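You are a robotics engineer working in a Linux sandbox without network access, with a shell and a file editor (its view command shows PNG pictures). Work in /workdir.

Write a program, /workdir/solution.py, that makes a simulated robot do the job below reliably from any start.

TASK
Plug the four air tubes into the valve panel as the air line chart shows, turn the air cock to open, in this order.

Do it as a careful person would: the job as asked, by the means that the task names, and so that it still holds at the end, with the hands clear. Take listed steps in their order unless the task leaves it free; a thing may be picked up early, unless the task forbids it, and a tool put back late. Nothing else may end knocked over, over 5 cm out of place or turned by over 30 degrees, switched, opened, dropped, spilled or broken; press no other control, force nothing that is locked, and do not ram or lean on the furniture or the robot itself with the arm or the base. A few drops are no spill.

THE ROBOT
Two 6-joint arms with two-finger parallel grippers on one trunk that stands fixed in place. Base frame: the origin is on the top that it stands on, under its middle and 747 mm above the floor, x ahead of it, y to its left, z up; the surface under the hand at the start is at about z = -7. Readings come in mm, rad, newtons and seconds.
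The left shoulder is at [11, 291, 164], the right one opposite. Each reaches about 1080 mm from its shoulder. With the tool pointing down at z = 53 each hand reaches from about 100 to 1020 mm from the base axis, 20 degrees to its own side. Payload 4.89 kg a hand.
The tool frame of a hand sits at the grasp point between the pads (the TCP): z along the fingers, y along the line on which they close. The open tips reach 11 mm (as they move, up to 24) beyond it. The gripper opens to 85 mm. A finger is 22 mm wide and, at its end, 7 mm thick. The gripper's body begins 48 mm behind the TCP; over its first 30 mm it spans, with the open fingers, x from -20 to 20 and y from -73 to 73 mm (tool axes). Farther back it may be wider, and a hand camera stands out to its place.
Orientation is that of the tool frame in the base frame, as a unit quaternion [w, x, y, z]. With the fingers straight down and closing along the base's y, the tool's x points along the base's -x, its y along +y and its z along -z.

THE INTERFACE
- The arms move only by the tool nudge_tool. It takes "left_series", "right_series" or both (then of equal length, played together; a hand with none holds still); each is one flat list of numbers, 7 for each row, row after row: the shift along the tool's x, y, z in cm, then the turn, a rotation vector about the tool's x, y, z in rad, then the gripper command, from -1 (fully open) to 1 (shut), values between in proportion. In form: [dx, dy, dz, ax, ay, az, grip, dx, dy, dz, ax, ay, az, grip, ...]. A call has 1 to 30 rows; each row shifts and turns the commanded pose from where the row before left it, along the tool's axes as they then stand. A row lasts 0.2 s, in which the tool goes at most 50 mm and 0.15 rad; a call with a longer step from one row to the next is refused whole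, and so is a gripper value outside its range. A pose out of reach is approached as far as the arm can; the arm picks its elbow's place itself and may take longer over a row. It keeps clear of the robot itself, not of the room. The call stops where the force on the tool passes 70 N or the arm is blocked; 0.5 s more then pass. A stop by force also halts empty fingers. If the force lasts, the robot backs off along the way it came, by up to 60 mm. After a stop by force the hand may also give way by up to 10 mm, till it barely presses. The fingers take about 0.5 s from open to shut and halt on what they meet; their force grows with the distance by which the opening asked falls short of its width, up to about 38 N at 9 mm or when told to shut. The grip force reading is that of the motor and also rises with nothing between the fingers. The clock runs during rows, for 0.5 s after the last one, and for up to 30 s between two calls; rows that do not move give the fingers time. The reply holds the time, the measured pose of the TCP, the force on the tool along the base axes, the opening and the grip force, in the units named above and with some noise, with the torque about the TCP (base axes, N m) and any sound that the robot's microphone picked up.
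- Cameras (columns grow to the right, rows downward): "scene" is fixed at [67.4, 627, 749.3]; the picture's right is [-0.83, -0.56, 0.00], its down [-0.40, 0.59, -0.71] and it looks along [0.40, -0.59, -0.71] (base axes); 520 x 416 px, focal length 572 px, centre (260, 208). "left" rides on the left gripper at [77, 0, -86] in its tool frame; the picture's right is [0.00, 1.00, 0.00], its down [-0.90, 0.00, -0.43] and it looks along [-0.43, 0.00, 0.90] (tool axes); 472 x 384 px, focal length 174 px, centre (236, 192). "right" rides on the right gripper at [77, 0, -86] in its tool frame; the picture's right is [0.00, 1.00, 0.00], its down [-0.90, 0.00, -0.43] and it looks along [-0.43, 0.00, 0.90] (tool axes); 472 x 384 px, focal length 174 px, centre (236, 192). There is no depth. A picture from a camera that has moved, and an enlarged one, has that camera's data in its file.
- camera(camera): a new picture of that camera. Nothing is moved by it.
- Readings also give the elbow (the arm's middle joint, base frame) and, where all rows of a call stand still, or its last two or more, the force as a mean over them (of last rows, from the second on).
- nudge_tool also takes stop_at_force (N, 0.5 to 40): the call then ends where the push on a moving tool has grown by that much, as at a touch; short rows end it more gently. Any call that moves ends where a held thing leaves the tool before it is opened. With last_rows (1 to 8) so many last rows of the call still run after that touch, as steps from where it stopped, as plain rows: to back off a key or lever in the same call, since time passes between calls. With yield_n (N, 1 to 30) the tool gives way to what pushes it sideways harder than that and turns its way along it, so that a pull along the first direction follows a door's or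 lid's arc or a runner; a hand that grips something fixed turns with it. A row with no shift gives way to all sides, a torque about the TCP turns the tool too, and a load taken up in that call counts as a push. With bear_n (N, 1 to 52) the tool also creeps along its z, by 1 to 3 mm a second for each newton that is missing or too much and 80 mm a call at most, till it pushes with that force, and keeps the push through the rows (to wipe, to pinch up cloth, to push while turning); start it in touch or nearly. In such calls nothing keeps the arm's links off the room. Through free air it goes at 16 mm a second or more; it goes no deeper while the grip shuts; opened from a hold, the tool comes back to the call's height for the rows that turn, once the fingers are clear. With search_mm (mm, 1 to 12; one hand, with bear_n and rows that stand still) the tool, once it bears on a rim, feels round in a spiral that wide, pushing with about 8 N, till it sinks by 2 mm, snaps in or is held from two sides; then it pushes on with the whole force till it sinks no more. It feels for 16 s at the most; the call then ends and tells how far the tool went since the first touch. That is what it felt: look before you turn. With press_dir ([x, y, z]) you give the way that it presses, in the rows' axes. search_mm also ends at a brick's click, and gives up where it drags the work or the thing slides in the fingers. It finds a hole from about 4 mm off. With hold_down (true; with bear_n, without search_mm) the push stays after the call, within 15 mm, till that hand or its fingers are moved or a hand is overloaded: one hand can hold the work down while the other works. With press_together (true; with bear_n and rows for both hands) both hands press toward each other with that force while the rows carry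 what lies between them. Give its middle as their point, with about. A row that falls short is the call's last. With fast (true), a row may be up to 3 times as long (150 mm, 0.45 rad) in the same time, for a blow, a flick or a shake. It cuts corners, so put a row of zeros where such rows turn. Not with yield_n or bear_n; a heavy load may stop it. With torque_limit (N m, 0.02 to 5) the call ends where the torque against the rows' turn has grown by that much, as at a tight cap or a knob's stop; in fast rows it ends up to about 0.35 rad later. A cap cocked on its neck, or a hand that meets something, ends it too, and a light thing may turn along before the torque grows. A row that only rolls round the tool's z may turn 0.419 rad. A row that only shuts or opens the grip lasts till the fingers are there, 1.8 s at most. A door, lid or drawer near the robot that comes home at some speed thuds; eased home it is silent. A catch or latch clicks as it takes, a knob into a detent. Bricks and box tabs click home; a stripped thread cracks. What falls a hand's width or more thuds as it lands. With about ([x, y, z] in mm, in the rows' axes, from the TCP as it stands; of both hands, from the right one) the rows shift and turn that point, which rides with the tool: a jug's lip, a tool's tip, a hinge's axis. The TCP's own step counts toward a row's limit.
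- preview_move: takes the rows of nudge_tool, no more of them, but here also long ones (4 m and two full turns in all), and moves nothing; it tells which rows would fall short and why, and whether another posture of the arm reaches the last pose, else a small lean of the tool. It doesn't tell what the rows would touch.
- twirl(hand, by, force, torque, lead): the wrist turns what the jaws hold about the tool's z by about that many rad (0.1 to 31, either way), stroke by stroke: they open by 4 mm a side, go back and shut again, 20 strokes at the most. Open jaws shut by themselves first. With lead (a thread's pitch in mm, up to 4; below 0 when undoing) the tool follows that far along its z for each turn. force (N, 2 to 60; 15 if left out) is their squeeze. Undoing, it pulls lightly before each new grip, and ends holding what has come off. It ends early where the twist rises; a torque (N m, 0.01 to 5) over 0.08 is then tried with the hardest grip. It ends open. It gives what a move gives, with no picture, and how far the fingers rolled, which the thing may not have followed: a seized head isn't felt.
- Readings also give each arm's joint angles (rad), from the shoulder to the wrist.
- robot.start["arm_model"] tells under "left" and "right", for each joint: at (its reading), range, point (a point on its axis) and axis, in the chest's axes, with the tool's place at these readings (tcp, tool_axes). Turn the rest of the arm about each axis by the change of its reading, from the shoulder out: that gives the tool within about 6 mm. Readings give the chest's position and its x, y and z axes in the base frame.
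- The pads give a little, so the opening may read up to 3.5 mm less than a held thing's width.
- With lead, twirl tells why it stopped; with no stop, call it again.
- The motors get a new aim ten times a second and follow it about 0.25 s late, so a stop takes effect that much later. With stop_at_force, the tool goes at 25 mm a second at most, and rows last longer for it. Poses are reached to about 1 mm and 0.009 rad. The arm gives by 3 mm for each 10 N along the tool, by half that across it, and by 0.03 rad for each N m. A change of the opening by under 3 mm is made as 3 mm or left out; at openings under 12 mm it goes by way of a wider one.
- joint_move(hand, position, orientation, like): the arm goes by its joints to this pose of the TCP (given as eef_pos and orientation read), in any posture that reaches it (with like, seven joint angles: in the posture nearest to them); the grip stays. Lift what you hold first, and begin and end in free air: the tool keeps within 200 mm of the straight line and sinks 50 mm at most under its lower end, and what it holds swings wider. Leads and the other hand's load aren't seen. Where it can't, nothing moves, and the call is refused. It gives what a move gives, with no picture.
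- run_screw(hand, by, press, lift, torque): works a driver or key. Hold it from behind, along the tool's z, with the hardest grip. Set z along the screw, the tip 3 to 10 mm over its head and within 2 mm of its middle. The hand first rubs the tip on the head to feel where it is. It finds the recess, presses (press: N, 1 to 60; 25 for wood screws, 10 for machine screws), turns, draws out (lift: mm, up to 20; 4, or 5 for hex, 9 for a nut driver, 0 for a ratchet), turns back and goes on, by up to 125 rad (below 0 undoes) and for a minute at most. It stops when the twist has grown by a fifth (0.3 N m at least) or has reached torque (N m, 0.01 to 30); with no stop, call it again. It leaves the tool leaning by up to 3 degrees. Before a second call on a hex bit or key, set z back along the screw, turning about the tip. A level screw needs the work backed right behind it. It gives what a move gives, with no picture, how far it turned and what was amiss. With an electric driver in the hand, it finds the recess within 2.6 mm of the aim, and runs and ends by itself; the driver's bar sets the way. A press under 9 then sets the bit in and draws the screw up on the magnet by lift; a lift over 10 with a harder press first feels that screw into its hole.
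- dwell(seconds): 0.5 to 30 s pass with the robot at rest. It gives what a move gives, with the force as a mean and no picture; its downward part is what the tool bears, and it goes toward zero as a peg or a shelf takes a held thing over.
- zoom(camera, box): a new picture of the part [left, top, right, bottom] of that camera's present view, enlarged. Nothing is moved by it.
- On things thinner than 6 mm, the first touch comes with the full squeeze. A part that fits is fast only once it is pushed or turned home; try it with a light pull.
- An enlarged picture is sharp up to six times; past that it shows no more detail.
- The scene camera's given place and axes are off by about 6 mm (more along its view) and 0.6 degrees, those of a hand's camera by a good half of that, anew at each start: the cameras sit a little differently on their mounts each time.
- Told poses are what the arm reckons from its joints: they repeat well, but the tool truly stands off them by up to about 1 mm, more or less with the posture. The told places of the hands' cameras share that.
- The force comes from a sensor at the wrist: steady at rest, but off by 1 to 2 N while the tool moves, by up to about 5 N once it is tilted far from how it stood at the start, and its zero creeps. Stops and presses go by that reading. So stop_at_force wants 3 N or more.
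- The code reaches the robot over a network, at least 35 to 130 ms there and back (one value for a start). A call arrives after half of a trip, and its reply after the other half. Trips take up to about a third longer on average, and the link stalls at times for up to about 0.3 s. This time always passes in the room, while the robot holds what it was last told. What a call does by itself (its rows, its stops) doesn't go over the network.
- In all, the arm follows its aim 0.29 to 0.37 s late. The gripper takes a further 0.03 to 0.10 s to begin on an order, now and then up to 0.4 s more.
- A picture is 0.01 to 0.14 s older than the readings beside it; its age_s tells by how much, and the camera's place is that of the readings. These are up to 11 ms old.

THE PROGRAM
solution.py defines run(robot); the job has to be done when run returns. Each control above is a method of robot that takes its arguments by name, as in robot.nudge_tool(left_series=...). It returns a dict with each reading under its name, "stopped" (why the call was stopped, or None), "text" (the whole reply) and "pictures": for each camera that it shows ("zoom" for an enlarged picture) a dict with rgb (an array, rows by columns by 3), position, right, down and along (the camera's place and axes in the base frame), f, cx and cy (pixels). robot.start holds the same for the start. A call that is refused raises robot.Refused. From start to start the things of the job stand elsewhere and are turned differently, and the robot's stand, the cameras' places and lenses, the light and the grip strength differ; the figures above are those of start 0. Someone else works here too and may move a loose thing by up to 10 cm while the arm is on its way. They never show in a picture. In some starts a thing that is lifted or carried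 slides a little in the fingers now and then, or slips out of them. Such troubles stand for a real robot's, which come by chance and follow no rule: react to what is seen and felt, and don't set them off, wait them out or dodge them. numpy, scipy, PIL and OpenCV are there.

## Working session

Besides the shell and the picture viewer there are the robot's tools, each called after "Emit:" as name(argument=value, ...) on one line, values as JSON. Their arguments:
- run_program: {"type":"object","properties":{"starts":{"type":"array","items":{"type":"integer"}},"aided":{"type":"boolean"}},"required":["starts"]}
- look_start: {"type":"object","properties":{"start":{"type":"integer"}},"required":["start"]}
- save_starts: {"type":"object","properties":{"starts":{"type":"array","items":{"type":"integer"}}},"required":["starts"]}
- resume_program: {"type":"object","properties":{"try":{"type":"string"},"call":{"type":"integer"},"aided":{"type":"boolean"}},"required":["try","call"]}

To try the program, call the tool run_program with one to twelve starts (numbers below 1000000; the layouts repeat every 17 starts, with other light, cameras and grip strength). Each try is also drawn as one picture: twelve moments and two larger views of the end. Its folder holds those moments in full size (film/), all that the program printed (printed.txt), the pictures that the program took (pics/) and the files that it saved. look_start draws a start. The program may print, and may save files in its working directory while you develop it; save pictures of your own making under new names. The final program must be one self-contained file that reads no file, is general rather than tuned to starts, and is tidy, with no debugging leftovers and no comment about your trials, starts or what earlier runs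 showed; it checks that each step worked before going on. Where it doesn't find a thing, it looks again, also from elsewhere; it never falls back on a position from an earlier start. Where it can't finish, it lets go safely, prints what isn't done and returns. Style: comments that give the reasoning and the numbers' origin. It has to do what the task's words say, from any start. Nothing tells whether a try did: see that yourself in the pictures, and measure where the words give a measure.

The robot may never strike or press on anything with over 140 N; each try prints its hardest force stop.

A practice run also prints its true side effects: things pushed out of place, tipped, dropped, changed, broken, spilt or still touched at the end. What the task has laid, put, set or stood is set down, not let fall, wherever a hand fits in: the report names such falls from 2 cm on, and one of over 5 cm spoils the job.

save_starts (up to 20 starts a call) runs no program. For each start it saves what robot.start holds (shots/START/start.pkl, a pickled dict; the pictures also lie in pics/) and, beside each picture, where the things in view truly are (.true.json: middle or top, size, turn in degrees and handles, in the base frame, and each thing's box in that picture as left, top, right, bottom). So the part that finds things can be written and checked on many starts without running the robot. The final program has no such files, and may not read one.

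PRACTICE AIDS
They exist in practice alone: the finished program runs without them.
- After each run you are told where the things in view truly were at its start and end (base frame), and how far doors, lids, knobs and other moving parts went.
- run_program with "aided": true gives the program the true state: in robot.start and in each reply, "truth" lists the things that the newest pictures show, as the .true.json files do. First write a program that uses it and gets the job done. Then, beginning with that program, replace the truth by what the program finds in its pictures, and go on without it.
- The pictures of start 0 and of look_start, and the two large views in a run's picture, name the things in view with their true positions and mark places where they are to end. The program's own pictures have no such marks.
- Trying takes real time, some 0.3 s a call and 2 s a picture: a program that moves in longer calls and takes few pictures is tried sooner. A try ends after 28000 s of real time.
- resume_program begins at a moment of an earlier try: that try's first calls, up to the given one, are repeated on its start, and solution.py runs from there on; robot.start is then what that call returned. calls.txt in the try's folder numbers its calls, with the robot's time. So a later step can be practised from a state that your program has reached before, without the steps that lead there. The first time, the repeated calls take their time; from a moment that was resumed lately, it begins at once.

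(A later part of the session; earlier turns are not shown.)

```bash
cd /workdir && cat src/p8_plan.py; cat src/dev_note.py src/dev_resume.py src/dev_room.py src/x_free.py src/dev_aid.py mkres.py t_free.py t_free2.py
```

```text
# --------------------------------------------------------------------------- choosing the next move

# Bearings in the panel's frame, seen from a port:
SWINGS = np.arange(-65, 66, 10.0)   # of the leaning hand that pushes a plug in
ASIDES = np.array([-75.0, -65, -55, 55, 65, 75])    # from that, of the way a tube is tipped to lay it out
FALL = 95.0                         # from that too, of the way it then falls: the gripper's body pushes it round
LANDINGS = np.arange(-90, 91, 7.5)  # at which its free end may rest,
SPAN, DROOP = 295.0, 0.6            # this far from the port, and nose down with this slope

# A move takes a plug to a port, or else to a place where it lies better.  Merits are points, 0 at best.
Move = namedtuple("Move", "merit hand plug grip port swing lay place", defaults=[None] * 5)


def comfort(spare):
    """The merit of having this much room to spare."""
    return np.where(spare > 0, np.minimum(spare, 8) - 8, -np.inf)


class Planner:
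    """Weighs the ways of taking a plug to a port."""

    def __init__(self, room, hands, wiring):
        self.room, self.hands, self.wiring = room, hands, wiring
        self.sights = []    # the latest of the table
        self.misses = []    # moves that came to nothing
        self.regrets = []   # ports from which a tube's free end fell badly
        self.known = {}     # what has been worked out since those

    def free_ports(self, colour):
        return [port for port in self.wiring[colour] if port not in self.room.seated]

    def anchor(self, colour):
        """The port that already holds one end of this tube, or None."""
        return next((port for port in self.wiring[colour] if port in self.room.seated), None)

    def begun(self):
        """The colours of the tubes with one end in."""
        return [colour for colour in COLOURS if len(self.free_ports(colour)) == 1]

    def seat(self, held, port, swing):
        """The pose that sets a held plug on the port's mouth, and the one from which it comes.
        The hand is on the chart's side, where no other tube stands in its way."""
        panel = self.room.panel
        seat = held.carried(panel.ports[port], panel.yaw + 180 + swing)
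        return seat, shifted(seat, 30 * UP + 80 * level(panel.yaw + swing))

    def lay(self, held, port, swing, lay):
        """Two poses near the port, the plug tipped toward the lay.  In the first the tube hangs clear
        of the table (it reaches 260 down and 170 aside); on the way down to the second its free end
        is laid out.  The hand is already turned to its swing, for turning it later would sweep the tube round."""
        panel = self.room.panel
        swing, lay = np.broadcast_arrays(swing, lay)
        R = turn(level(panel.yaw + lay + 90), 32) @ self.seat(held, port, swing)[0].R
        at = (panel.ports[port] + 110 * level(panel.yaw + lay)) * [1, 1, 0] - R @ held.tip
        return [Pose(at + (self.room.table + z) * UP, R) for z in (310, 110)]

    def landed(self, colour, port, landing):
        """The free end at rest.  The tube sags toward the panel, so the nose points more ahead."""
        panel = self.room.panel
        at = (panel.ports[port] + SPAN * level(panel.yaw + landing)) * [1, 1, 0]
        return Plug(colour, at + (self.room.table + 14) * UP, unit(level(panel.yaw + 0.7 * landing) - DROOP * UP))

    def at_port(self, hand, held, port):
        """The merit and the hand's yaw for each of SWINGS."""
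        key = hand.name, port, round(held.nose[2], 2)
            seats, starts = self.seat(held, port, SWINGS)
            spare = np.min([hand.clearance(q, FREE_GAP, True)
                            for q in (shifted(seats, -15 * UP), shifted(seats, 20 * UP), starts)], 0)
            self.known[key] = comfort(spare), hand.angles(seats)[0]
        merit, yaws = self.known[key]
        # Much of a swing meets the next plug.
        along = Panel.PORTS[port][1]
        beside = [np.sign(y - along) for _, y in map(Panel.PORTS.get, self.room.seated) if abs(y - along) < 50]
        return merit - np.where(np.isin(np.sign(SWINGS), beside), 0.8, 0.15) * np.maximum(np.abs(SWINGS) - 35, 0), yaws

    def lay_merits(self, hand, held, port):
        """The merit of each of ASIDES for each of SWINGS."""
        key = "lay", hand.name, port, round(held.nose[2], 2)
            swing, aside = (a.ravel() for a in np.meshgrid(SWINGS, ASIDES, indexing="ij"))
            poses = self.lay(held, port, swing, swing + aside)
            spare = np.min([hand.clearance(q, PICK_GAP, True) for q in poses], 0)
            turns = hand.angles(poses[1])[0] - np.repeat(self.at_port(hand, held, port)[1], len(ASIDES))
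            merit = comfort(np.minimum(spare, 90 - np.abs(turns))) - 0.1 * np.abs(np.abs(aside) - 65)
            self.known[key] = merit.reshape(len(SWINGS), len(ASIDES))

    def prospects(self, colour, port):
        """For each of LANDINGS from this port, the merit of finishing the tube from thereabouts."""
        if port not in self.known:
            other, = set(self.wiring[colour]) - {port}
            merits = []
            for landing in LANDINGS:
                plug = self.landed(colour, port, landing)
                room = min(self.room.chart.distance(plug.tip), self.room.panel.distance(plug.centre) - 15)
                merits.append(max(self.best_move(hand, plug, other, False).merit for hand in self.hands)
                              + min(0, room - 20) - 60 * litter(plug, self.sights))
            # It lands within some 12 degrees of the aim.
            self.known[port] = ndimage.gaussian_filter1d(np.maximum(merits, -50), 1.6, mode="constant", cval=-50)
        return self.known[port] - 12 * self.regrets.count(port)

    @staticmethod
    def grip_merits(hand, plug, grips):
        out = plug.way_out(grips.R)
        spare = np.min([hand.clearance(shifted(grips, d * out), PICK_GAP, True) for d in (0, 30, 60)], 0)
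        return comfort(spare) - np.sqrt(np.arange(len(spare)))

    def best_move(self, hand, plug, port, first_end):
        """The best way for this hand to take this plug to this port."""
        grips, raised = plug.grips(self.room.floor(plug.centre))
        grip_merits = self.grip_merits(hand, plug, grips) + comfort(5 * (3.5 - raised))
        best = Move(-np.inf, hand, plug)
        ahead = self.prospects(plug.colour, port) if first_end else None
        for grip, merit, yaw in zip(map(Pose, *grips), grip_merits, hand.angles(grips)[0]):
            if merit <= best.merit:
                continue
            held = plug.in_tool(grip)
            swing_merits, yaws = self.at_port(hand, held, port)
            if first_end:
                landings = SWINGS[:, None] + FALL * np.sign(ASIDES)
                merits = self.lay_merits(hand, held, port) + np.interp(landings, LANDINGS, ahead, -np.inf, -np.inf)
            else:
                # Turning the long way round would wind the tube about the fingers,
                # and leaning toward its other port would put the hand under its arch.
                turns = np.abs(yaws[:, None] - yaw)
                outward = SWINGS[:, None] * (1 if port == self.wiring[plug.colour][0] else -1)
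                merits = (comfort(np.minimum(175 - turns, outward + 30))
                          - 0.3 * np.maximum(turns - 110, 0) - 0.05 * np.abs(outward - 20))
            merits = merit + swing_merits[:, None] + merits
            i, j = np.unravel_index(merits.argmax(), merits.shape)
            if merits[i, j] > best.merit:
                lay = SWINGS[i] + ASIDES[j] if first_end else None
                best = Move(merits[i, j], hand, plug, grip, port, SWINGS[i], lay)
        return best

    def plug_ins(self, plug):
        """The best move of each hand to each of this plug's free ports."""
        ports, crowded = self.free_ports(plug.colour), 30 * crowding(plug, self.sights).sum()
        moves = [self.best_move(hand, plug, port, len(ports) == 2) for hand in self.hands for port in ports]
        return [move._replace(merit=move.merit - crowded) for move in moves]

    def best_shift(self, hand, plug, place):
        """The best way for this hand to move this plug to a place.  Any grip will do for that."""
        (p, R), _ = plug.grips(self.room.floor(plug.centre), (15, 0, 30, -15, 45, -30))
        grips = Pose(np.concatenate([p, p]), np.concatenate([R, R * [-1, -1, 1]]))
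        goals = plug.moved(grips, place)
        merits = (self.grip_merits(hand, plug, grips)
                  + comfort(np.min([hand.clearance(shifted(goals, z * UP), PICK_GAP, True) for z in (5, 60)], 0))
                  + comfort(185 - np.abs(hand.angles(goals)[0] - hand.angles(grips)[0])))
        best = merits.argmax()
        return Move(merits[best], hand, plug, Pose(grips.p[best], grips.R[best]), place=place)

    def shifts(self, plug):
        """Moves that bring an awkward plug round its tube's port, or else aside."""
        anchor = self.anchor(plug.colour)
        if anchor:
            places = zip((self.landed(plug.colour, anchor, b) for b in LANDINGS), self.prospects(plug.colour, anchor))
        else:
            foot, way = np.array([*plug.centre[:2], self.room.table + Plug.RADIUS]), bearing(plug.nose)
            places = [Plug(plug.colour, foot + 250 * (level(way + a) - level(way)), level(way + a))
                      for a in (-50, -30, -15, 15, 30, 50)]
            places = [(place, max(move.merit for move in self.plug_ins(place))) for place in places]
        cost, moves = 22 + 15 * crowding(plug, self.sights).sum(), []
        for (place, merit), hand in itertools.product(places, self.hands):
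            distance = np.linalg.norm(place.centre - plug.centre)
            if merit > -30 and distance > 50:
                move = self.best_shift(hand, plug, place)
                moves.append(move._replace(merit=move.merit + merit - cost - 0.02 * distance))
        return moves

    def fresh_start(self, port):
        """A move from a free place on the table to this port, to be played backward."""
        panel = self.room.panel
        places = [Plug(self.room.seated[port], panel.place((x, 200 * side, Plug.RADIUS - Panel.MOUTH_HEIGHT)),
                       level(panel.yaw + 90 * side)) for x in (140, 180, 220) for side in (-1, 1)]
        self.regrets.append(port)
        return max((self.best_move(hand, place, port, False) for hand in self.hands for place in places),
                   key=lambda move: move.merit - 60 * litter(move.plug, self.sights))

    def again(self, move, plug):
        """The same move for the plug as it has been seen from close by."""
        if move.place:
            return self.best_shift(move.hand, plug, move.place)
        return self.best_move(move.hand, plug, move.port, move.lay is not None)

    def doubt(self, move):
        """Points against a move that is like one that has failed."""
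        return sum((35 if miss.hand is move.hand else 20) * (1 if bool(miss.port) == bool(move.port) else 0.3)
                   for miss in self.misses if np.linalg.norm(miss.plug.centre - move.plug.centre) < 12)

    def next_move(self, plugs, sights):
        """The best way to go on, or None."""
        self.sights, self.known = sights, {}
        loose = {colour for colour in COLOURS if not self.anchor(colour)}
        # A loose tube that lies on top would be carried along.
        order = {colour: -45 * len(loose & set().union(*(s.lying_across(colour) for s in sights)))
                 for colour in COLOURS}
        best = (-np.inf, None)
        for plug in plugs:
            moves = self.plug_ins(plug)
            if max(move.merit - self.doubt(move) for move in moves) < -22:
                moves += self.shifts(plug)
            for move in moves:
                merit = move.merit - self.doubt(move) + order[plug.colour]
                best = max(best, (merit, move), key=lambda option: option[0])
        return best[1]


def note(*a): open('notes.txt','a').write(' '.join(map(str,(len(ROBOT.log)-1,*a)))+'\n')
def TRUTH(p,pose=None):
    T=ROBOT.truth or []; out=[]
    for t in T:
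        if t['name']==p.colour+' air plug':
            c=np.array(t['centre']); tube=[u for u in T if u['name']==p.colour+' air tube']
            if not tube: continue
            n=unit(c-min((np.array(k) for k in tube[0]['corners']),key=lambda k:np.linalg.norm(k-c))); out.append((c-3.3*n,n,t['tilt']))
    if not out: return ''
    c,n,t=min(out,key=lambda q:np.linalg.norm(q[0]-p.centre)); d=c-p.centre
    if pose is not None:
        away=unit(pose.R[:,2]*[-1,-1,0]); return f'true-model away {d@away:.1f} side {d@pose.R[:,1]:.1f} up {d[2]:.1f} tilt {t} nose.away {np.degrees(n@away):.0f}'
    return f'err {np.linalg.norm(d):.1f} dz {d[2]:.1f} ang {np.degrees(np.arccos(n@p.nose)):.0f}'

def tplugs(colour):
    T=ROBOT.truth; out=[]
    for t in T:
        if t['name']==colour+' air plug':
            c=np.array(t['centre']); tube=[u for u in T if u['name']==colour+' air tube']
            n=unit(c-min((np.array(k) for k in tube[0]['corners']),key=lambda k:np.linalg.norm(k-c))) if tube and 'corners' in tube[0] else UP
            out.append(Plug(colour,c-3.3*n,n))
    return out
def tchart(): return [(t['centre'],t['yaw'],t['tilt']) for t in ROBOT.truth if 'chart' in t['name']]
def HOVER(hand,held): note("hover", TRUTH(held.in_room(hand.pose), hand.pose))
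LAST=[None]
def NEXT(job,m):
    a=job.planner.anchor(m.plug.colour); P=job.room.panel; extra=''
    if a:
        d=m.plug.centre-P.ports[a]; extra=f'landed r {np.hypot(*d[:2]):.0f} b {wrap(bearing(d)-P.yaw):.0f} (lay {LAST[0]}) nose {wrap(bearing(m.plug.nose)-P.yaw):.0f} tilt {m.plug.tilt:.0f} z {m.plug.centre[2]-job.room.table:.0f}'
    LAST[0]=m.lay
    note("next", m.plug.colour, round(m.merit), m.hand.name, m.port or '~', 'swing', m.swing, 'lay', m.lay, 'slant', round(np.degrees(np.arcsin(m.plug.nose@m.grip.R[:,2]))), extra)
def PULL(hand,seat):
    p0=hand.pose; out=[]
    for k in range(1,14):
        r=hand.move(shifted(p0,1.5*k*UP)) if k==1 else hand.send([[*(1.5*UP@p0.R),0,0,0]])
        out.append((round(hand.pose.p[2]-p0.p[2],1),round(hand.read('force')[2]),*([r.get('heard')] if r.get('heard') else [])))
        if r.get('heard'): break
    note('NOTE pull',hand.opening,hand.read('grip_force'),*out)


ARM_MODEL={'left': {'at': [-0.21904, 0.09268, 0.0, 1.40516, 1.49592, 1.5708, -0.21782], 'range': [[-2.96706, 2.96706], [-1.65806, 1.95477], [0.0, 0.0], [0.03491, 2.86234], [-1.15192, 4.76475], [-2.96706, 2.96706], [-3.05433, 3.05433]], 'point': [[60.0, 420.0, 0.0], [90.0, 285.3, 0.0], [90.0, 285.3, 0.0], [99.9, 421.7, 423.2], [481.5, 506.7, 451.8], [509.1, 382.7, 451.8], [606.5, 404.4, 351.6]], 'axis': [[0.0, 0.0, -1.0], [-0.2173, 0.9761, 0.0], [0.0, 0.0, 0.0], [-0.2173, 0.9761, 0.0], [0.2173, -0.9761, 0.0], [0.9761, 0.2173, -0.0018], [0.0018, 0.0003, 1.0]], 'slides': [False, False, False, False, False, False, False], 'tcp': [606.3, 404.4, 209.6], 'tool_axes': [[-1.0, -0.0012, 0.0018], [-0.0012, 1.0, -0.0003], [-0.0018, -0.0003, -1.0]]}, 'right': {'at': [0.20298, 0.0391, 0.0, 1.63904, 1.67901, 1.57027, 0.20246], 'range': [[-2.96706, 2.96706], [-1.65806, 1.95477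], [0.0, 0.0], [0.03491, 2.86234], [-1.15192, 4.76475], [-2.96706, 2.96706], [-3.05433, 3.05433]], 'point': [[60.0, -420.0, 0.0], [32.2, -284.8, 0.0], [32.2, -284.8, 0.0], [74.8, -409.8, 424.7], [456.6, -331.2, 382.7], [430.9, -206.8, 382.7], [529.0, -186.6, 282.8]], 'axis': [[0.0, 0.0, 1.0], [-0.2017, 0.9795, 0.0], [0.0, 0.0, 0.0], [-0.2017, 0.9795, 0.0], [0.2017, -0.9795, 0.0], [-0.9795, -0.2017, -0.0009], [0.0008, 0.0007, -1.0]], 'slides': [False, False, False, False, False, False, False], 'tcp': [529.1, -186.5, 140.8], 'tool_axes': [[-1.0, -0.0005, -0.0008], [-0.0005, 1.0, 0.0007], [0.0008, 0.0007, -1.0]]}}
def resumed(robot):
    global ROBOT
    robot.start.setdefault('arm_model',ARM_MODEL)
    robot.start['pictures']={n:robot.camera(camera=n)['pictures'][n] for n in('left','right')}
    robot.start.update({k:v for k,v in robot.dwell(seconds=0.5).items() if k!='pictures'})
    ROBOT=Logged(robot); job=Job(ROBOT)
    for h in job.hands: h.gap=0 if h.read('grip_force')>10 else h.opening
    return job


def restored(robot):
    job=resumed(robot); room=job.room; r=_pk.loads(b'\x80\x04\x95)\x0b\x00\x00\x00\x00\x00\x00}\x94(\x8c\x05table\x94\x8c\x16numpy._core.multiarray\x94\x8c\x06scalar\x94\x93\x94\x8c\x05numpy\x94\x8c\x05dtype\x94\x93\x94\x8c\x02f8\x94\x89\x88\x87\x94R\x94(K\x03\x8c\x01<\x94NNNJ\xff\xff\xff\xffJ\xff\xff\xff\xffK\x00t\x94bC\x08\xd0\xa5s\x8f\x84\x12\x1b\xc0\x94\x86\x94R\x94\x8c\x05walls\x94]\x94(h\x02\x8c\x0c_reconstruct\x94\x93\x94h\x05\x8c\x07ndarray\x94\x93\x94K\x00\x85\x94C\x01b\x94\x87\x94R\x94(K\x01K\x03\x85\x94h\n\x89C\x18\x80\x00z2\xfcL\xef?\xf6XB\xac\xd9\x9c\xca?\x00\x00\x00\x00\x00\x00\x00\x00\x94t\x94bh\x04h\nC\x08\x00\x00\x00\x00\x00\xc0\x87@\x94\x86\x94R\x94\x86\x94h\x13h\x15K\x00\x85\x94h\x17\x87\x94R\x94(K\x01K\x03\x85\x94h\n\x89C\x18\xfaXB\xac\xd9\x9c\xca?\x7f\x00z2\xfcL\xef\xbf\x00\x00\x00\x00\x00\x00\x00\x00\x94t\x94bh\x04h\nC\x08\x00\x00\x00\x00\x00`\x81@\x94\x86\x94R\x94\x86\x94e\x8c\x05panel\x94}\x94(\x8c\x06origin\x94h\x13h\x15K\x00\x85\x94h\x17\x87\x94R\x94(K\x01K\x03\x85\x94h\n\x89C\x18\xca\xeec\xb4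 \x95i@Rv\xd2\x99\xac\xc3Z@\x9f\xc1\xdb\xcdP\x8bE@\x94t\x94b\x8c\x03yaw\x94h\x04h\nC\x08\x9a\x044\x9aFt\'@\x94\x86\x94R\x94\x8c\x05scale\x94h\x04h\nC\x08\xba\xbcW\xcc\xa3\xcc\xee?\x94\x86\x94R\x94\x8c\x04axes\x94h\x13h\x15K\x00\x85\x94h\x17\x87\x94R\x94(K\x01K\x03K\x03\x86\x94h\n\x89CHTDP\xb0\x01U\xef?UoVX\x1c\x04\xca\xbf\x00\x00\x00\x00\x00\x00\x00\x00UoVX\x1c\x04\xca?TDP\xb0\x01U\xef?\x00\x00\x00\x00\x00\x00\x00\x00\x00\x00\x00\x00\x00\x00\x00\x00\x00\x00\x00\x00\x00\x00\x00\x00\x00\x00\x00\x00\x00\x00\xf0?\x94t\x94b\x8c\x05ports\x94}\x94(\x8c\x01A\x94h\x13h\x15K\x00\x85\x94h\x17\x87\x94R\x94(K\x01K\x03\x85\x94h\n\x89C\x180ud\xb0\x1dMf@\xfe\xa9\xee\x0cv\x05r@\x9f\xc1\xdb\xcdP\x8bE@\x94t\x94b\x8c\x01B\x94h\x13h\x15K\x00\x85\x94h\x17\x87\x94R\x94(K\x01K\x03\x85\x94h\n\x89C\x18\x1c\xc5g\xffw\x1fh@\xea\x17\x8b\xd5#ak@\x9f\xc1\xdb\xcdP\x8bE@\x94t\x94b\x8c\x011\x94h\x13h\x15K\x00\x85\x94h\x17\x87\x94R\x94(K\x01K\x03\x85\x94h\n\x89C\x18\x98]\xd2\xf6IIh@\x12G\x87\xc7\xa0\xa3c@\x9f\xc1\xdb\xcdP\x8bE@\x94t\x94b\x8c\x012\x94h\x13h\x15K\x00\x85\x94h\x17\x87\x94R\x94(K\x01K\x03\x85\x94h\n\x89C\x18\xbb\xc5\xa4\x8a\xe7)i@\xecQs\x1d\xc2\xf2^@\x9f\xc1\xdb\xcdP\x8bE@\x94t\x94b\x8c\x013\x94h\x13h\x15K\x00\x85\x94h\x17\x87\x94R\x94(K\x01K\x03\x85\x94h\n\x89C\x18H^{\x8a\x8c\nj@O\x84\x14B\xd4\x9fV@\x9f\xc1\xdb\xcdP\x8bE@\x94t\x94b\x8c\x014\x94h\x13h\x15K\x00\x85\x94h\x17\x87\x94R\x94(K\x01K\x03\x85\x94h\n\x89C\x18\x9e>3\x98\xdb\xeaj@\xb1\xdd\xaa\xbd\xf7\x9cL@\x9f\xc1\xdb\xcdP\x8bE@\x94t\x94b\x8c\x01C\x94h\x13h\x15K\x00\x85\x94h\x17\x87\x94R\x94(K\x01K\x03\x85\x94h\n\x89C\x18\x1ehA\x8a3\xc8m@\x00\xdc4\xc1z\xb0\xdf\xbf\x9f\xc1\xdb\xcdP\x8bE@\x94t\x94b\x8c\x01D\x94h\x13h\x15K\x00\x85\x94h\x17\x87\x94R\x94(K\x01K\x03\x85\x94h\n\x89C\x18}c\x83\xdd\t\x9bo@\x80Ah\x97rtQ\xc0\x9f\xc1\xdb\xcdP\x8bE@\x94t\x94buu\x8c\x05chart\x94}\x94(h-h\x13h\x15K\x00\x85\x94h\x17\x87\x94R\x94(K\x01K\x03\x85\x94h\n\x89C\x18D\x03\xe6a\xe5\x97~@t\xdd\xc7\x1b\xf3~j@\xa0\xa5s\x8f\x84\x12\x1b\xc0\x94t\x94bh4h\x04h\nC\x08P\xb7\xea\xf2\x94\xdf"@\x94\x86\x94R\x94\x8c\x05width\x94h\x04h\nC\x08\xd9s\xd1\xf8\x87\xb0z@\x94\x86\x94R\x94h<h\x13h\x15K\x00\x85\x94h\x17\x87\x94R\x94(K\x01K\x03K\x03\x86\x94h\n\x89CH`\xfe\xda\x0f$\x91\xef?9\xce\x1b\xd4\x8f\xfc\xc4\xbf\x00\x00\x00\x00\x00\x00\x00\x009\xce\x1b\xd4\x8f\xfc\xc4?`\xfe\xda\x0f$\x91\xef?\x00\x00\x00\x00\x00\x00\x00\x00\x00\x00\x00\x00\x00\x00\x00\x00\x00\x00\x00\x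00\x00\x00\x00\x00\x00\x00\x00\x00\x00\x00\xf0?\x94t\x94b\x8c\x05marks\x94}\x94(\x8c\x04blue\x94h\x13h\x15K\x00\x85\x94h\x17\x87\x94R\x94(K\x01K\x0bK\x03\x86\x94h\n\x89B\x08\x01\x00\x00\x06\x91\'b\xb6-~@\x96pu\xf9\x9c\xdax@\xe9e{\xb8\xa0NA@\xa4:\xa0u\xd9"~@\\\xf5\x7f\xaf\xf8\x1by@\xe9e{\xb8\xa0NA@C\xe4\x18\x89\xfc\x17~@ z\x8aeT]y@\xe9e{\xb8\xa0NA@l\xadkU\xcbQ~@>\x9a\xe07\x9c\xe0x@[\xec\xeb\xb8JIC@\x0bW\xe4h\xeeF~@\x04\x1f\xeb\xed\xf7!y@[\xec\xeb\xb8JIC@\xaa\x00]|\x11<~@\xc8\xa3\xf5\xa3Scy@[\xec\xeb\xb8JIC@\xd3\xc9\xafH\xe0u~@\xe6\xc3Kv\x9b\xe6x@\xcbr\\\xb9\xf4CE@qs(\\\x03k~@\xabHV,\xf7\'y@\xcbr\\\xb9\xf4CE@\x10\x1d\xa1o&`~@o\xcd`\xe2Riy@\xcbr\\\xb9\xf4CE@9\xe6\xf3;\xf5\x99~@\x8e\xed\xb6\xb4\x9a\xecx@<\xf9\xcc\xb9\x9e>G@w9\xe5b;\x84~@\x17\xf7\xcb Roy@<\xf9\xcc\xb9\x9e>G@\x94t\x94b\x8c\x06yellow\x94h\x13h\x15K\x00\x85\x94h\x17\x87\x94R\x94(K\x01K\x06K\x03\x86\x94h\n\x89C\x90!\xaa\xd7\x8el2\x7f@&\xfex\xe8\x03\xbar@\xe9e{\xb8\xa0NA@\xc0SP\xa2\x8f\'\x7f@\xea\x82\x83\x9e_\xfbr@\xe9e{\xb8\xa0NA@\x87\xc6\x1b\x82\x81V\x7f@\xcd\'\xe4&\x03\xc0r@[\xec\xeb\xb8JIC@&p\x94\x95\xa4K\x7f@\x91\xac\xee\xdc^\x01s@[\xec\xeb\xb8JIC@\xee\xe2_u\x96z\x7f@uQOe\x02\xc6r@\xcbr\\\xb9\xf4CE@\x8d\x8c\xd8\x88\xb9o\x7f@9\xd6Y\x1b^\x07s@\xcbr\\\xb9\xf4CE@\x94t\x94b\x8c\x03red\x94h\x13h\x15K\x00\x85\x94h\x17\x87\x94R\x94(K\x01K\tK\x03\x86\x94h\n\x89C\xd8\xcf\x8c\x07\xd4\xff \x80@\xde\r\xe4B\x1e\xb0h@\xe9e{\xb8\xa0NA@\x9e\xe1\xc3]\x91\x1b\x80@g\x17\xf9\xae\xd52i@\xe9e{\xb8\xa0NA@m6\x80\xe7"\x16\x80@\xf1 \x0e\x1b\x8d\xb5i@\xe9e{\xb8\xa0NA@\x02\x9b\xa9M\n3\x80@-a\xba\xbf\x1c\xbch@[\xec\xeb\xb8JIC@\xd1\xefe\xd7\x9b-\x80@\xb6j\xcf+\xd4>i@[\xec\xeb\xb8JIC@\xa1D"a-(\x80@@t\xe4\x97\x8b\xc1i@[\xec\xeb\xb8JIC@5\xa9K\xc7\x14E\x80@|\xb4\x90<\x1b\xc8h@\xcbr\\\xb9\xf4CE@\x05\xfe\x07Q\xa6?\x80@\x06\xbe\xa5\xa8\xd2Ji@\xcbr\\\xb9\xf4CE@\xd4R\xc4\xda7:\x80@\x8f\xc7\xba\x14\x8a\xcdi@\xcbr\\\xb9\xf4CE@\x94t\x94b\x8c\x05green\x94h\x13h\x15K\x00\x85\x94h\x17\x87\x94R\x94(K\x01K\x0bK\x03\x86\x94h\n\x89B\x08\x01\x00\x00\x8dD\xa3`\xc9\xa8\x80@\xe5>\xacii\xd8W@\xe9e{\xb8\xa0NA@\\\x99_\xeaZ\xa3\x80@\xf6Q\xd6A\xd8\xddX@\xe9e{\xb8\xa0NA@,\xee\x1bt\xec\x9d\x80@\te\x00\x1aG\xe3Y@\xe9e{\xb8\xa0NA@\xfbB\xd8\xfd}\x98\x80@\x1cx*\xf2\xb5\xe8Z@\xe9e{\xb8\xa0NA@\x8f\xa7\x01de\xb5\x80@\x94\xf8\x82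;\xd5\xf5X@[\xec\xeb\xb8JIC@_\xfc\xbd\xed\xf6\xaf\x80@\xa7\x0b\xad\x13D\xfbY@[\xec\xeb\xb8JIC@.Qzw\x88\xaa\x80@\xba\x1e\xd7\xeb\xb2\x00[@[\xec\xeb\xb8JIC@\xf3`\xe7S\xde\xcc\x80@"\x8c\x05]c\x08X@\xcbr\\\xb9\xf4CE@\xc3\xb5\xa3\xddo\xc7\x80@3\x9f/5\xd2\rY@\xcbr\\\xb9\xf4CE@\x92\n`g\x01\xc2\x80@F\xb2Y\rA\x13Z@\xcbr\\\xb9\xf4CE@b_\x1c\xf1\x92\xbc\x80@Y\xc5\x83\xe5\xaf\x18[@\xcbr\\\xb9\xf4CE@\x94t\x94buu\x8c\x06mounts\x94]\x94(h\x13h\x15K\x00\x85\x94h\x17\x87\x94R\x94(K\x01K\x06\x85\x94h\n\x89C0\x9f\xee\x89V\xfe\x95\x00\xc0\xebw\xd23?\xeb\xd3?\xdd\xd1\xbe\xb8\xc5v\x03@\n\xdc|\x97\xe3<\x9d?\x1f-{!z\xb8\xc3\xbf9\xf0\x87s\xb4I\xb2\xbf\x94t\x94bh\x13h\x15K\x00\x85\x94h\x17\x87\x94R\x94(K\x01K\x06\x85\x94h\n\x89C0\xf8x\x97\xca\xc3\x89\x02@\xcelql\xab;\xed?el\xb8\xa5M\xb4\x14\xc0<:W#J\x84\xbb\xbf\xccga\x03A,\xb2?u\xf9\xce/;L\x92\xbf\x94t\x94be\x8c\x05rests\x94]\x94(h\x13h\x15K\x00\x85\x94h\x17\x87\x94R\x94(K\x01K\x03\x85\x94h\n\x89C\x18\x00\x00\x00\x00\x00\x00z@\x00\x00\x00\x00\x00@u@\x00\x00\x00\x00\x00\x90\x80@\x94t\x94bh\x13h\x15K\x00\x85\x94h\x17\x87\x94R\x94(K\x01K\x03K\x03\x86\x94h\n\x89CH\x00\x00\x00\x00\x00\x00\xf0\xbf\x00\x00\x00\x00\x00\x00\x00\x00\x00\x00\x00\x00\x00\x00\x00\x00\x00\x00\x00\x00\x00\x00\x00\x00\x00\x00\x00\x00\x00\x00\xf0?\x00\x00\x00\x00\x00\x00\x00\x00\x00\x00\x00\x00\x00\x00\x00\x00\x00\x00\x00\x00\x00\x00\x00\x00\x00\x00\x00\x00\x00\x00\xf0\xbf\x94t\x94b\x86\x94h\x13h\x15K\x00\x85\x94h\x17\x87\x94R\x94(K\x01K\x03\x85\x94h\n\x89C\x18\x00\x00\x00\x00\x00\x00{@\x00\x00\x00\x00\x00\xc0r\xc0\x00\x00\x00\x00\x00\x90\x80@\x94t\x94bh\x13h\x15K\x00\x85\x94h\x17\x87\x94R\x94(K\x01K\x03K\x03\x86\x94h\n\x89CH\x00\x00\x00\x00\x00\x00\xf0\xbf\x00\x00\x00\x00\x00\x00\x00\x00\x00\x00\x00\x00\x00\x00\x00\x00\x00\x00\x00\x00\x00\x00\x00\x00\x00\x00\x00\x00\x00\x00\xf0?\x00\x00\x00\x00\x00\x00\x00\x00\x00\x00\x00\x00\x00\x00\x00\x00\x00\x00\x00\x00\x00\x00\x00\x00\x00\x00\x00\x00\x00\x00\xf0\xbf\x94t\x94b\x86\x94e\x8c\x06wiring\x94}\x94(h\x94hSho\x86\x94h\x9bhEhZ\x86\x94h\xa2hahv\x86\x94h\xa9hLhh\x86\x94uu.')
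    room.table=r['table']; room.walls=r['walls']; job.wiring=r['wiring']; room.seated={'3': 'red', 'D': 'red'}
    room.panel=Panel([0,0,0],0); room.panel.__dict__.update(r['panel']); room.chart=Chart([0,0,0],0,1); room.chart.__dict__.update(r['chart'])
    for h,m,q in zip(job.hands,r['mounts'],r['rests']): h.mount=m; h.rest=h.station=Pose(*q)
    job.hand=max(job.hands,key=lambda h:h.off_by(h.rest)); job.planner=Planner(room,job.hands,job.wiring)
    return job
def run(robot):
    job=restored(robot)
    try:
        s=job.survey(); print({c:caught_at(c,s) for c in COLOURS})
        job.free_tube('green',-1)
    finally: ROBOT.save()
_run=run
def run(robot):
    global ROBOT
    robot=ROBOT=Logged(robot)
    try: _run(robot)
    finally: robot.save()
# mkres.py run call : dev file that restores the room for a resumed try
from off import *
d,call=sys.argv[1],int(sys.argv[2]); log,pics,job=setup(d); P=job.room.panel; seated={}
for p in true_plugs([p for p in pics if p.call<=call][-1].truth):
    for n,at in P.ports.items():
        if np.linalg.norm(p.centre-at-10*UP)<6: seated[n]=p.colour
open('src/dev_room.py','w').write(f'''

def restored(robot):
    job=resumed(robot); room=job.room; r=_pk.loads({open(f"runs/{d}/room.pkl","rb").read()!r})
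    room.table=r['table']; room.walls=r['walls']; job.wiring=r['wiring']; room.seated={seated!r}
    room.panel=Panel([0,0,0],0); room.panel.__dict__.update(r['panel']); room.chart=Chart([0,0,0],0,1); room.chart.__dict__.update(r['chart'])
    for h,m,q in zip(job.hands,r['mounts'],r['rests']): h.mount=m; h.rest=h.station=Pose(*q)
    job.hand=max(job.hands,key=lambda h:h.off_by(h.rest)); job.planner=Planner(room,job.hands,job.wiring)
    return job
''')
print(seated)
from off import *
import off
off.note=print
for d in ('025_start3','025_start12'):
    log,pics,job=setup(d); job.room.seated={p:o for o in COLOURS for p in job.wiring[o] if o!='green'}
    plug=max([p for p in true_plugs(truth0(int(d[9:]))) if p.colour=='green'],key=lambda p:p.centre[0])
    try: job.freeing_poses(job.hands[1],plug)
    except Setback as e: print(e)
from off import *
for d in ('025_start3','025_start12'):
    log,pics,job=setup(d); room=job.room; room.seated={p:o for o in COLOURS for p in job.wiring[o] if o!='green'}; P=room.panel
    plug=max([p for p in true_plugs(truth0(int(d[9:]))) if p.colour=='green'],key=lambda p:p.centre[0]); other,hand=job.hands; chart=room.chart
    corner,out=chart.on_face(-.5,0),chart.outward(-1); way=unit(out+.25*chart.axes[:,0])
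    at=np.array([*(plug.centre-30*plug.nose)[:2],room.table+25]); taut=corner+np.hypot(*(at-corner)[:2])*way+44*UP; edge=chart.on_face(-.5,.1)+5*out
    print(d,P.local(corner).round(),P.local(at).round(),P.local(taut).round(),[(round(bearing(o)-P.yaw),round(f-P.origin@o)) for o,f in room.walls])
    for flip in (0,180):
        grip,pull=Pose(at,attitude(bearing(plug.nose)+flip)),Pose(taut,attitude(bearing(way)+flip))
        print(flip,explain(hand,grip),explain(hand,pull,0),explain(hand,shifted(pull,110*way),0))
        for lean,aside in itertools.product((30,45),(0,20,40)):
            o=[]
            for spin in (90,-90,0,180):
                R=attitude(chart.yaw-aside,-lean)@turn(UP,spin); other.station=block=Pose(edge+(11 if spin%180 else 7)*out-8*R[:,2],R); hand.station=pull
                o.append(explain(other,shifted(block,-30*R[:,2]),0)+' '+explain(hand,pull,0)); hand.station,other.station=hand.rest,other.rest
            print('  ',lean,aside,' | '.join(o))
```

```bash
cd /workdir && cat off.py ed.py t_top.py rep.py; ls runs | tail -20; ls runs/025_start12 runs/025_start12/film; python t_free2.py
```

```text
import glob,pickle,sys,json
for f in sorted(glob.glob('src/p[0-9]_*.py')): exec(compile(open(f).read(),f,'exec'))
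class FH:
    def __init__(s,gap=85,mount=None): s.gap=gap; s.mount=np.zeros(6) if mount is None else np.array(mount)
def load(d):
    log=pickle.load(open(d+'/log.pkl','rb')); pics=[]; gap={'left':85,'right':85}
    for i,(n,k,r) in enumerate(log):
        for p in r.get('pictures',{}).values():
            if p['rgb'].ndim==1: p['rgb']=cv2.imdecode(p['rgb'],1)
        for h in gap:
            if h+'_opening' in r: gap[h]=r[h+'_opening']
        if n in('camera','zoom') and k['camera']!='scene':
            p=Picture(list(r['pictures'].values())[0],FH(gap[k['camera']])); p.name=k['camera']; p.truth=r.get('truth'); p.call=i; pics.append(p)
    return log,pics
def truth0(s):
    T={}
    for f in glob.glob(f'shots/{s%17}/pics/*.true.json'):
        for t in json.load(open(f))['things']: T[(t['name'],tuple(t['centre']))]=t
    return list(T.values())

def setup(d):
    """job (room as at the end) and calibrated pictures of a logged run"""
    import os
    d=d if '/' in d else 'runs/'+d
    log,pics=load(d)
    class RB: start=log[0][2]
    job=Job(RB); room=job.room
    for p in pics: p.hand=job.hands[p.name=='right']
    if os.path.exists(d+'/room.pkl'):
        r=pickle.load(open(d+'/room.pkl','rb')); room.table=r['table']; room.walls=r['walls']; job.wiring=r['wiring']
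        room.panel=Panel([0,0,0],0); room.panel.__dict__.update(r['panel']); room.chart=Chart([0,0,0],0,1); room.chart.__dict__.update(r['chart'])
        for h,m,q in zip(job.hands,r['mounts'],r['rests']): h.mount=m; h.rest=h.station=Pose(*q)
    else:
        room.walls=find_walls(pics[0],room.table) or find_walls(pics[1],room.table); k=[p.name for p in pics].index('left')
        for hand in job.hands:
            while hand.clearance(hand.rest) < 5 and abs(hand.rest.p[1]) > 200: hand.rest = hand.station = shifted(hand.rest, (0, -20 * hand.side, 0))
        room.panel=find_plate(pics[k],room.table); sight=[]
        for i,p in enumerate(pics[k+2:k+12]):
            p.remount(p.hand.mount); c=p.on_level(np.array(p.rgb.shape[1::-1])/2,room.panel.origin[2]); a=room.panel.local(c)[1]
            for n in ('AB' if a>90 else 'CD' if a<-90 else '1234'):
                px=find_ring(p,room.panel.ports[n],13,room.panel.scale)
                if px is not None: sight.append((p,n,px))
            if sight: room.panel,miss=fit_panel(room.panel,sight,job.hands)
        room.table=room.panel.origin[2]-Panel.MOUTH_HEIGHT*room.panel.scale
        room.chart,job.wiring=read_chart(pics[k+1].remount(job.hands[0].mount),room); P=room.panel; C=room.chart
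        pickle.dump(dict(table=room.table,walls=room.walls,panel=P and P.__dict__,chart=C and C.__dict__,mounts=[h.mount for h in job.hands],rests=[tuple(h.rest) for h in job.hands],wiring=job.wiring),open(d+'/room.pkl','wb'))
    for p in pics: p.remount(p.hand.mount)
    job.planner=Planner(room,job.hands,job.wiring)
    return log,pics,job
def at_call(job,log,n):
    for _,_,r in log[:n+1]: job.readings.update(r)
def true_plugs(T):
    out=[]
    for t in T or []:
        if t['name'].endswith('air plug'):
            col=t['name'].split()[0]; c=np.array(t['centre']); tube=[u for u in T if u['name']==col+' air tube']
            if not tube: continue
            back=min((np.array(k) for k in tube[0]['corners']),key=lambda k:np.linalg.norm(k-c))
            n=unit(c-back); out.append(Plug(col,c-3.3*n,n))
    return out
def err(p,T):
    c=[q for q in T if q.colour==p.colour]
    if not c: return 'none'
    q=min(c,key=lambda q:np.linalg.norm(q.centre-p.centre)); d=p.centre-q.centre; a=unit(np.cross(UP,q.nose))
    return f'{d@q.nose:5.1f} {d@a:5.1f} {d[2]:5.1f} yaw {wrap(bearing(p.nose)-bearing(q.nose)):4.0f} tilt {p.tilt:4.0f}/{q.tilt:3.0f}'

def sim_job(s):
    """a Job with the room taken from the truth of a saved start"""
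    st=pickle.load(open(f'shots/{s}/start.pkl','rb')); T=truth0(s)
    class RB: start=st
    job=Job(RB); room=job.room
    ch=[t for t in T if 'chart' in t['name']][0]; ck=[t for t in T if t['name']=='air cock'][0]
    room.walls=pickle.load(open('walls.pkl','rb'))[s%17]; yaw=bearing(room.walls[0][0]); room.table=ch['foot_top_z'][0]
    room.panel=Panel(np.array(ck['pivot'])-turn(UP,yaw)@Panel.COCK,yaw)
    cy=wrap(ch['yaw']+90); room.chart=Chart(np.array([*ch['centre'][:2],room.table])-level(cy)*ch['size'][1]/2,cy,ch['size'][0])
    job.wiring=dict(blue=('1','C'),yellow=('A','2'),red=('3','D'),green=('B','4'))
    return job,true_plugs(T)
def note(*a): pass
def TRUTH(*a): return ''
def explain(h,pose,gap=21,working=True):
    room,other=h.room,h.other; joints,at,P,r=h.balls(pose,gap); out={}
    if np.isnan(joints).any(): return 'unreach'
    margin=np.where(np.arange(len(r))<h.HAND,12.,3. if working else 20.)
    def put(k,d,first=0): d=(d-r)[first:]; out[f'{k}{d.argmin()+first}']=round(d.min())
    put('fix',room.fixed_distance(P)-margin); put('chart',room.chart.distance(P)-margin-.6); put('low',np.where(r<15,999,room.low_distance(P)-margin))
    put('upper',segment_distance(P,at['shoulder'],at['upper_end'])-82,h.WRIST); put('shoul',segment_distance(P,at['shoulder'],h.base)-90,h.WRIST)
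    put('fore',segment_distance(P,at['elbow'],at['fore_end'])-62,h.HAND)
    put('base',segment_distance(P,h.base*[1,1,0],h.base)-85,h.WRIST); put('obase',segment_distance(P,other.base*[1,1,0],other.base)-85,h.WRIST)
    ix=np.arange(len(r)); put('arch',room.arch_distance(P).clip(-999,999)-np.select([ix<h.ELBOW,np.tile(not working,len(r)),ix<h.HAND,r>21],[-999,25,5,-15],-999))
    _,_,c,sz=other.balls(other.station,85); D=cdist(P,c)-sz; put(f'oth{np.unravel_index((D-r[:,None]).argmin(),D.shape)[1]}_',D.min(1)-28)
    rm=np.minimum(joints-h.limits[:,0],h.limits[:,1]-joints); out[f'j{rm.argmin()+1}']=round(3*(rm.min()-4))
    k=min(out,key=out.get); return f'{k}:{out[k]}'
def sub(f,a,b):
    import glob
    f,=glob.glob(f'/workdir/src/{f}*')
    s=open(f).read(); assert s.count(a)==1,(f,s.count(a),a); open(f,'w').write(s.replace(a,b))
def cut(f,a,b,new):
    "replace from marker a up to (not including) marker b (None: the end)"
    import glob
    f,=glob.glob(f'/workdir/src/{f}*')
    s=open(f).read(); assert s.count(a)==1,(f,s.count(a),a); i=s.index(a); j=len(s) if b is None else s.index(b,i+1); open(f,'w').write(s[:i]+new+s[j:])
# t_top.py run call ... : survey pictures rectified in the panel frame
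from off import *
ims=[]
for a in sys.argv[1:]:
    d,_,call=a.partition(':'); log,pics,job=setup(d); P=job.room.panel
    call=int(call or [l.split()[0] for l in open(f'runs/{d}/notes.txt') if ' seen ' in l][0])
    G=level_grid(P.place((180,0,0))*[1,1,0]+job.room.table*UP,300,620,2.0,P.axes)[::-1,::-1]
    ps=[p for p in pics if p.call<=call][-4:]; row=[]
    for pair in (ps[:2],ps[2:]):
        im=np.zeros(G.shape[:2]+(3,),np.uint8)
        for p in pair:
            s=p.sample(p.rgb,G); m=s.any(2); im[m]=s[m]
        im=im.copy()
        for y in range(-600,601,100):
            for x in range(-100,481,100): cv2.circle(im,(int((620-y)/2),int((480-x)/2)),1+(x==0 and y==0),(255,0,255),-1)
        row.append(im)
    ims.append(np.hstack(row))
cv2.imwrite('v/a.png',np.vstack(ims)[...,::-1])
import sys,glob,re
# rep.py prefix [full]
for d in sorted(glob.glob(f'runs/{sys.argv[1]}*'),key=lambda d:int(d.split('start')[-1])):
    try: L=open(d+'/notes.txt').read().split('\n')
    except: print(d,'no notes'); continue
    print('==',d,' '.join(''.join([w[2][0],w[4][0].upper(),w[5]])+f'({w[3]})' for w in map(str.split,L) if len(w)>5 and w[1]=='next'))
    for i,l in enumerate(L):
        w=l.split()
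        if len(w)<2: continue
        odd=(w[1] in('SETBACK','GAVE','angle','NOTE') or (w[1]=='push' and (w[3]!='snap' or w[2]!='32')) or (w[1]=='descent' and w[2]=='True' and float(w[4])>1)
             or (w[1]=='close' and (float(w[2])<.85 or ('err' in w and float(w[w.index('err')+1])>2.5)))
             or (w[1]=='hover' and len(w)>9 and (max(abs(float(w[k])) for k in(4,6,8))>2.2 or int(w[10])>5)))
        if odd or len(sys.argv)>2: print('   ',l[:170])
021_start15
021_start7
022_start0
022_start13
022_start2
022_start4
022_start5
022_start8
023_start1
023_start14
023_start16
023_start9
024_start11
024_start14
024_start16
024_start18
024_start6
024_start9
025_start12
025_start3
runs/025_start12:
calls.txt
film
film.png
log.pkl
notes.txt
pics
printed.txt
room.pkl
solution.py

runs/025_start12/film:
00_0s.png
01_18s.png
02_41s.png
03_62s.png
04_95s.png
05_117s.png
06_151s.png
07_181s.png
08_225s.png
09_265s.png
10_332s.png
11_383s.png
025_start3 [ 312. -200.  -52.] [ 418. -261.  -27.] [ 341. -319.   -8.] [(0, 548), (-90, 618)]
0 chart46:-5 chart25:41 fix14:18
   30 0 oth25_46:-44 oth46_25:-39 | oth25_36:-44 oth36_25:-39 | oth25_22:-31 oth23_25:-37 | oth25_22:-31 oth26_25:-37
   30 20 oth25_46:-40 oth46_25:-42 | oth25_36:-40 oth36_25:-42 | oth25_22:-22 oth23_25:-27 | oth25_25:-26 oth25_25:-41
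   30 40 oth25_46:-36 oth46_25:-45 | oth25_36:-36 oth36_25:-45 | oth25_22:-14 oth22_25:-20 | oth25_25:-26 oth25_25:-46
   45 0 oth25_46:-28 oth46_25:-42 | oth25_36:-28 oth36_25:-42 | oth25_22:-8 oth22_25:-15 | oth25_25:-22 oth25_25:-42
   45 20 oth25_46:-20 oth46_25:-39 | oth25_36:-20 oth36_25:-39 | oth25_22:2 oth22_25:-7 | oth25_25:-16 oth25_25:-39
   45 40 oth25_46:-13 oth46_25:-36 | oth25_36:-13 oth36_25:-36 | chart37:5 oth22_25:0 | oth25_25:-10 oth25_25:-36
180 chart36:-5 low35:61 fix14:18
   30 0 oth16_20:-13 oth19_16:-14 | oth46_25:-20 oth25_46:-33 | oth16_20:-10 oth19_16:-11 | oth16_20:-10 oth19_16:-11
   30 20 chart41:6 oth46_23:14 | chart27:6 oth25_46:-3 | fix37:6 oth36_22:13 | fix31:6 oth25_23:5
   30 40 chart41:3 oth45_22:10 | chart27:3 oth35_22:10 | chart37:4 oth27_43:33 | j6:-8 oth25_23:-1
   45 0 arch16:10 oth46_23:20 | oth46_25:-11 oth25_46:-19 | chart37:10 oth35_45:3 | chart31:10 oth45_45:3
   45 20 chart41:7 oth45_22:23 | chart27:7 oth25_46:15 | fix37:8 oth27_43:22 | fix31:8 oth25_23:18
   45 40 fix41:4 oth44_22:20 | fix27:4 oth34_22:20 | chart37:5 oth27_43:34 | j6:-10 oth25_23:21
025_start12 [ 303. -175.  -52.] [ 370. -254.  -26.] [ 324. -276.   -6.] [(0, 538), (-90, 618)]
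0 chart25:-11 chart25:34 fix14:52
   30 0 oth25_46:-66 oth23_25:-50 | oth25_36:-66 oth25_36:-53 | oth25_22:-44 oth23_25:-49 | oth25_22:-44 oth26_25:-54
   30 20 oth25_46:-62 oth46_25:-48 | oth25_36:-62 oth36_25:-48 | oth25_22:-39 oth23_25:-45 | oth25_22:-39 oth26_25:-52
   30 40 oth25_46:-58 oth46_25:-50 | oth25_36:-58 oth36_25:-50 | oth25_22:-34 oth23_25:-40 | oth26_25:-36 oth26_25:-50
   45 0 oth25_46:-41 oth46_25:-57 | oth25_36:-41 oth36_25:-57 | oth25_22:-17 oth22_25:-24 | oth25_25:-34 oth25_25:-60
   45 20 oth25_46:-38 oth46_25:-55 | oth25_36:-38 oth36_25:-55 | oth25_22:-13 oth22_25:-21 | oth25_25:-31 oth25_25:-58
   45 40 oth25_46:-34 oth46_25:-53 | oth25_36:-34 oth36_25:-53 | oth25_22:-9 oth22_25:-17 | oth25_25:-28 oth25_25:-55
180 fix21:25 low35:61 fix14:52
   30 0 oth16_20:-15 oth19_16:-17 | oth46_25:-36 oth25_46:-53 | oth16_20:-12 oth35_45:-25 | oth16_20:-12 oth45_45:-25
   30 20 oth23_46:0 oth46_22:-8 | oth46_25:-8 oth25_46:-22 | fix37:6 oth36_46:-5 | oth24_25:-13 oth25_23:-17
   30 40 chart41:3 oth45_22:-12 | chart27:3 oth35_22:-12 | chart37:4 oth27_43:12 | j6:-24 oth25_23:-23
   45 0 arch16:-12 oth46_22:-1 | oth46_25:-26 oth25_46:-34 | arch16:-13 oth35_45:-17 | arch16:-13 oth45_45:-17
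   45 20 arch16:4 oth45_22:1 | arch16:4 oth25_46:-2 | arch16:3 oth27_38:1 | arch16:3 oth25_23:-5
   45 40 fix41:4 oth44_22:-1 | fix27:4 oth34_22:-1 | chart37:5 oth27_43:13 | j6:-24 oth25_23:-1
```

```bash
cd /workdir && python t_top.py 025_start12:119 025_start3:180
```

```text
(no output)
```

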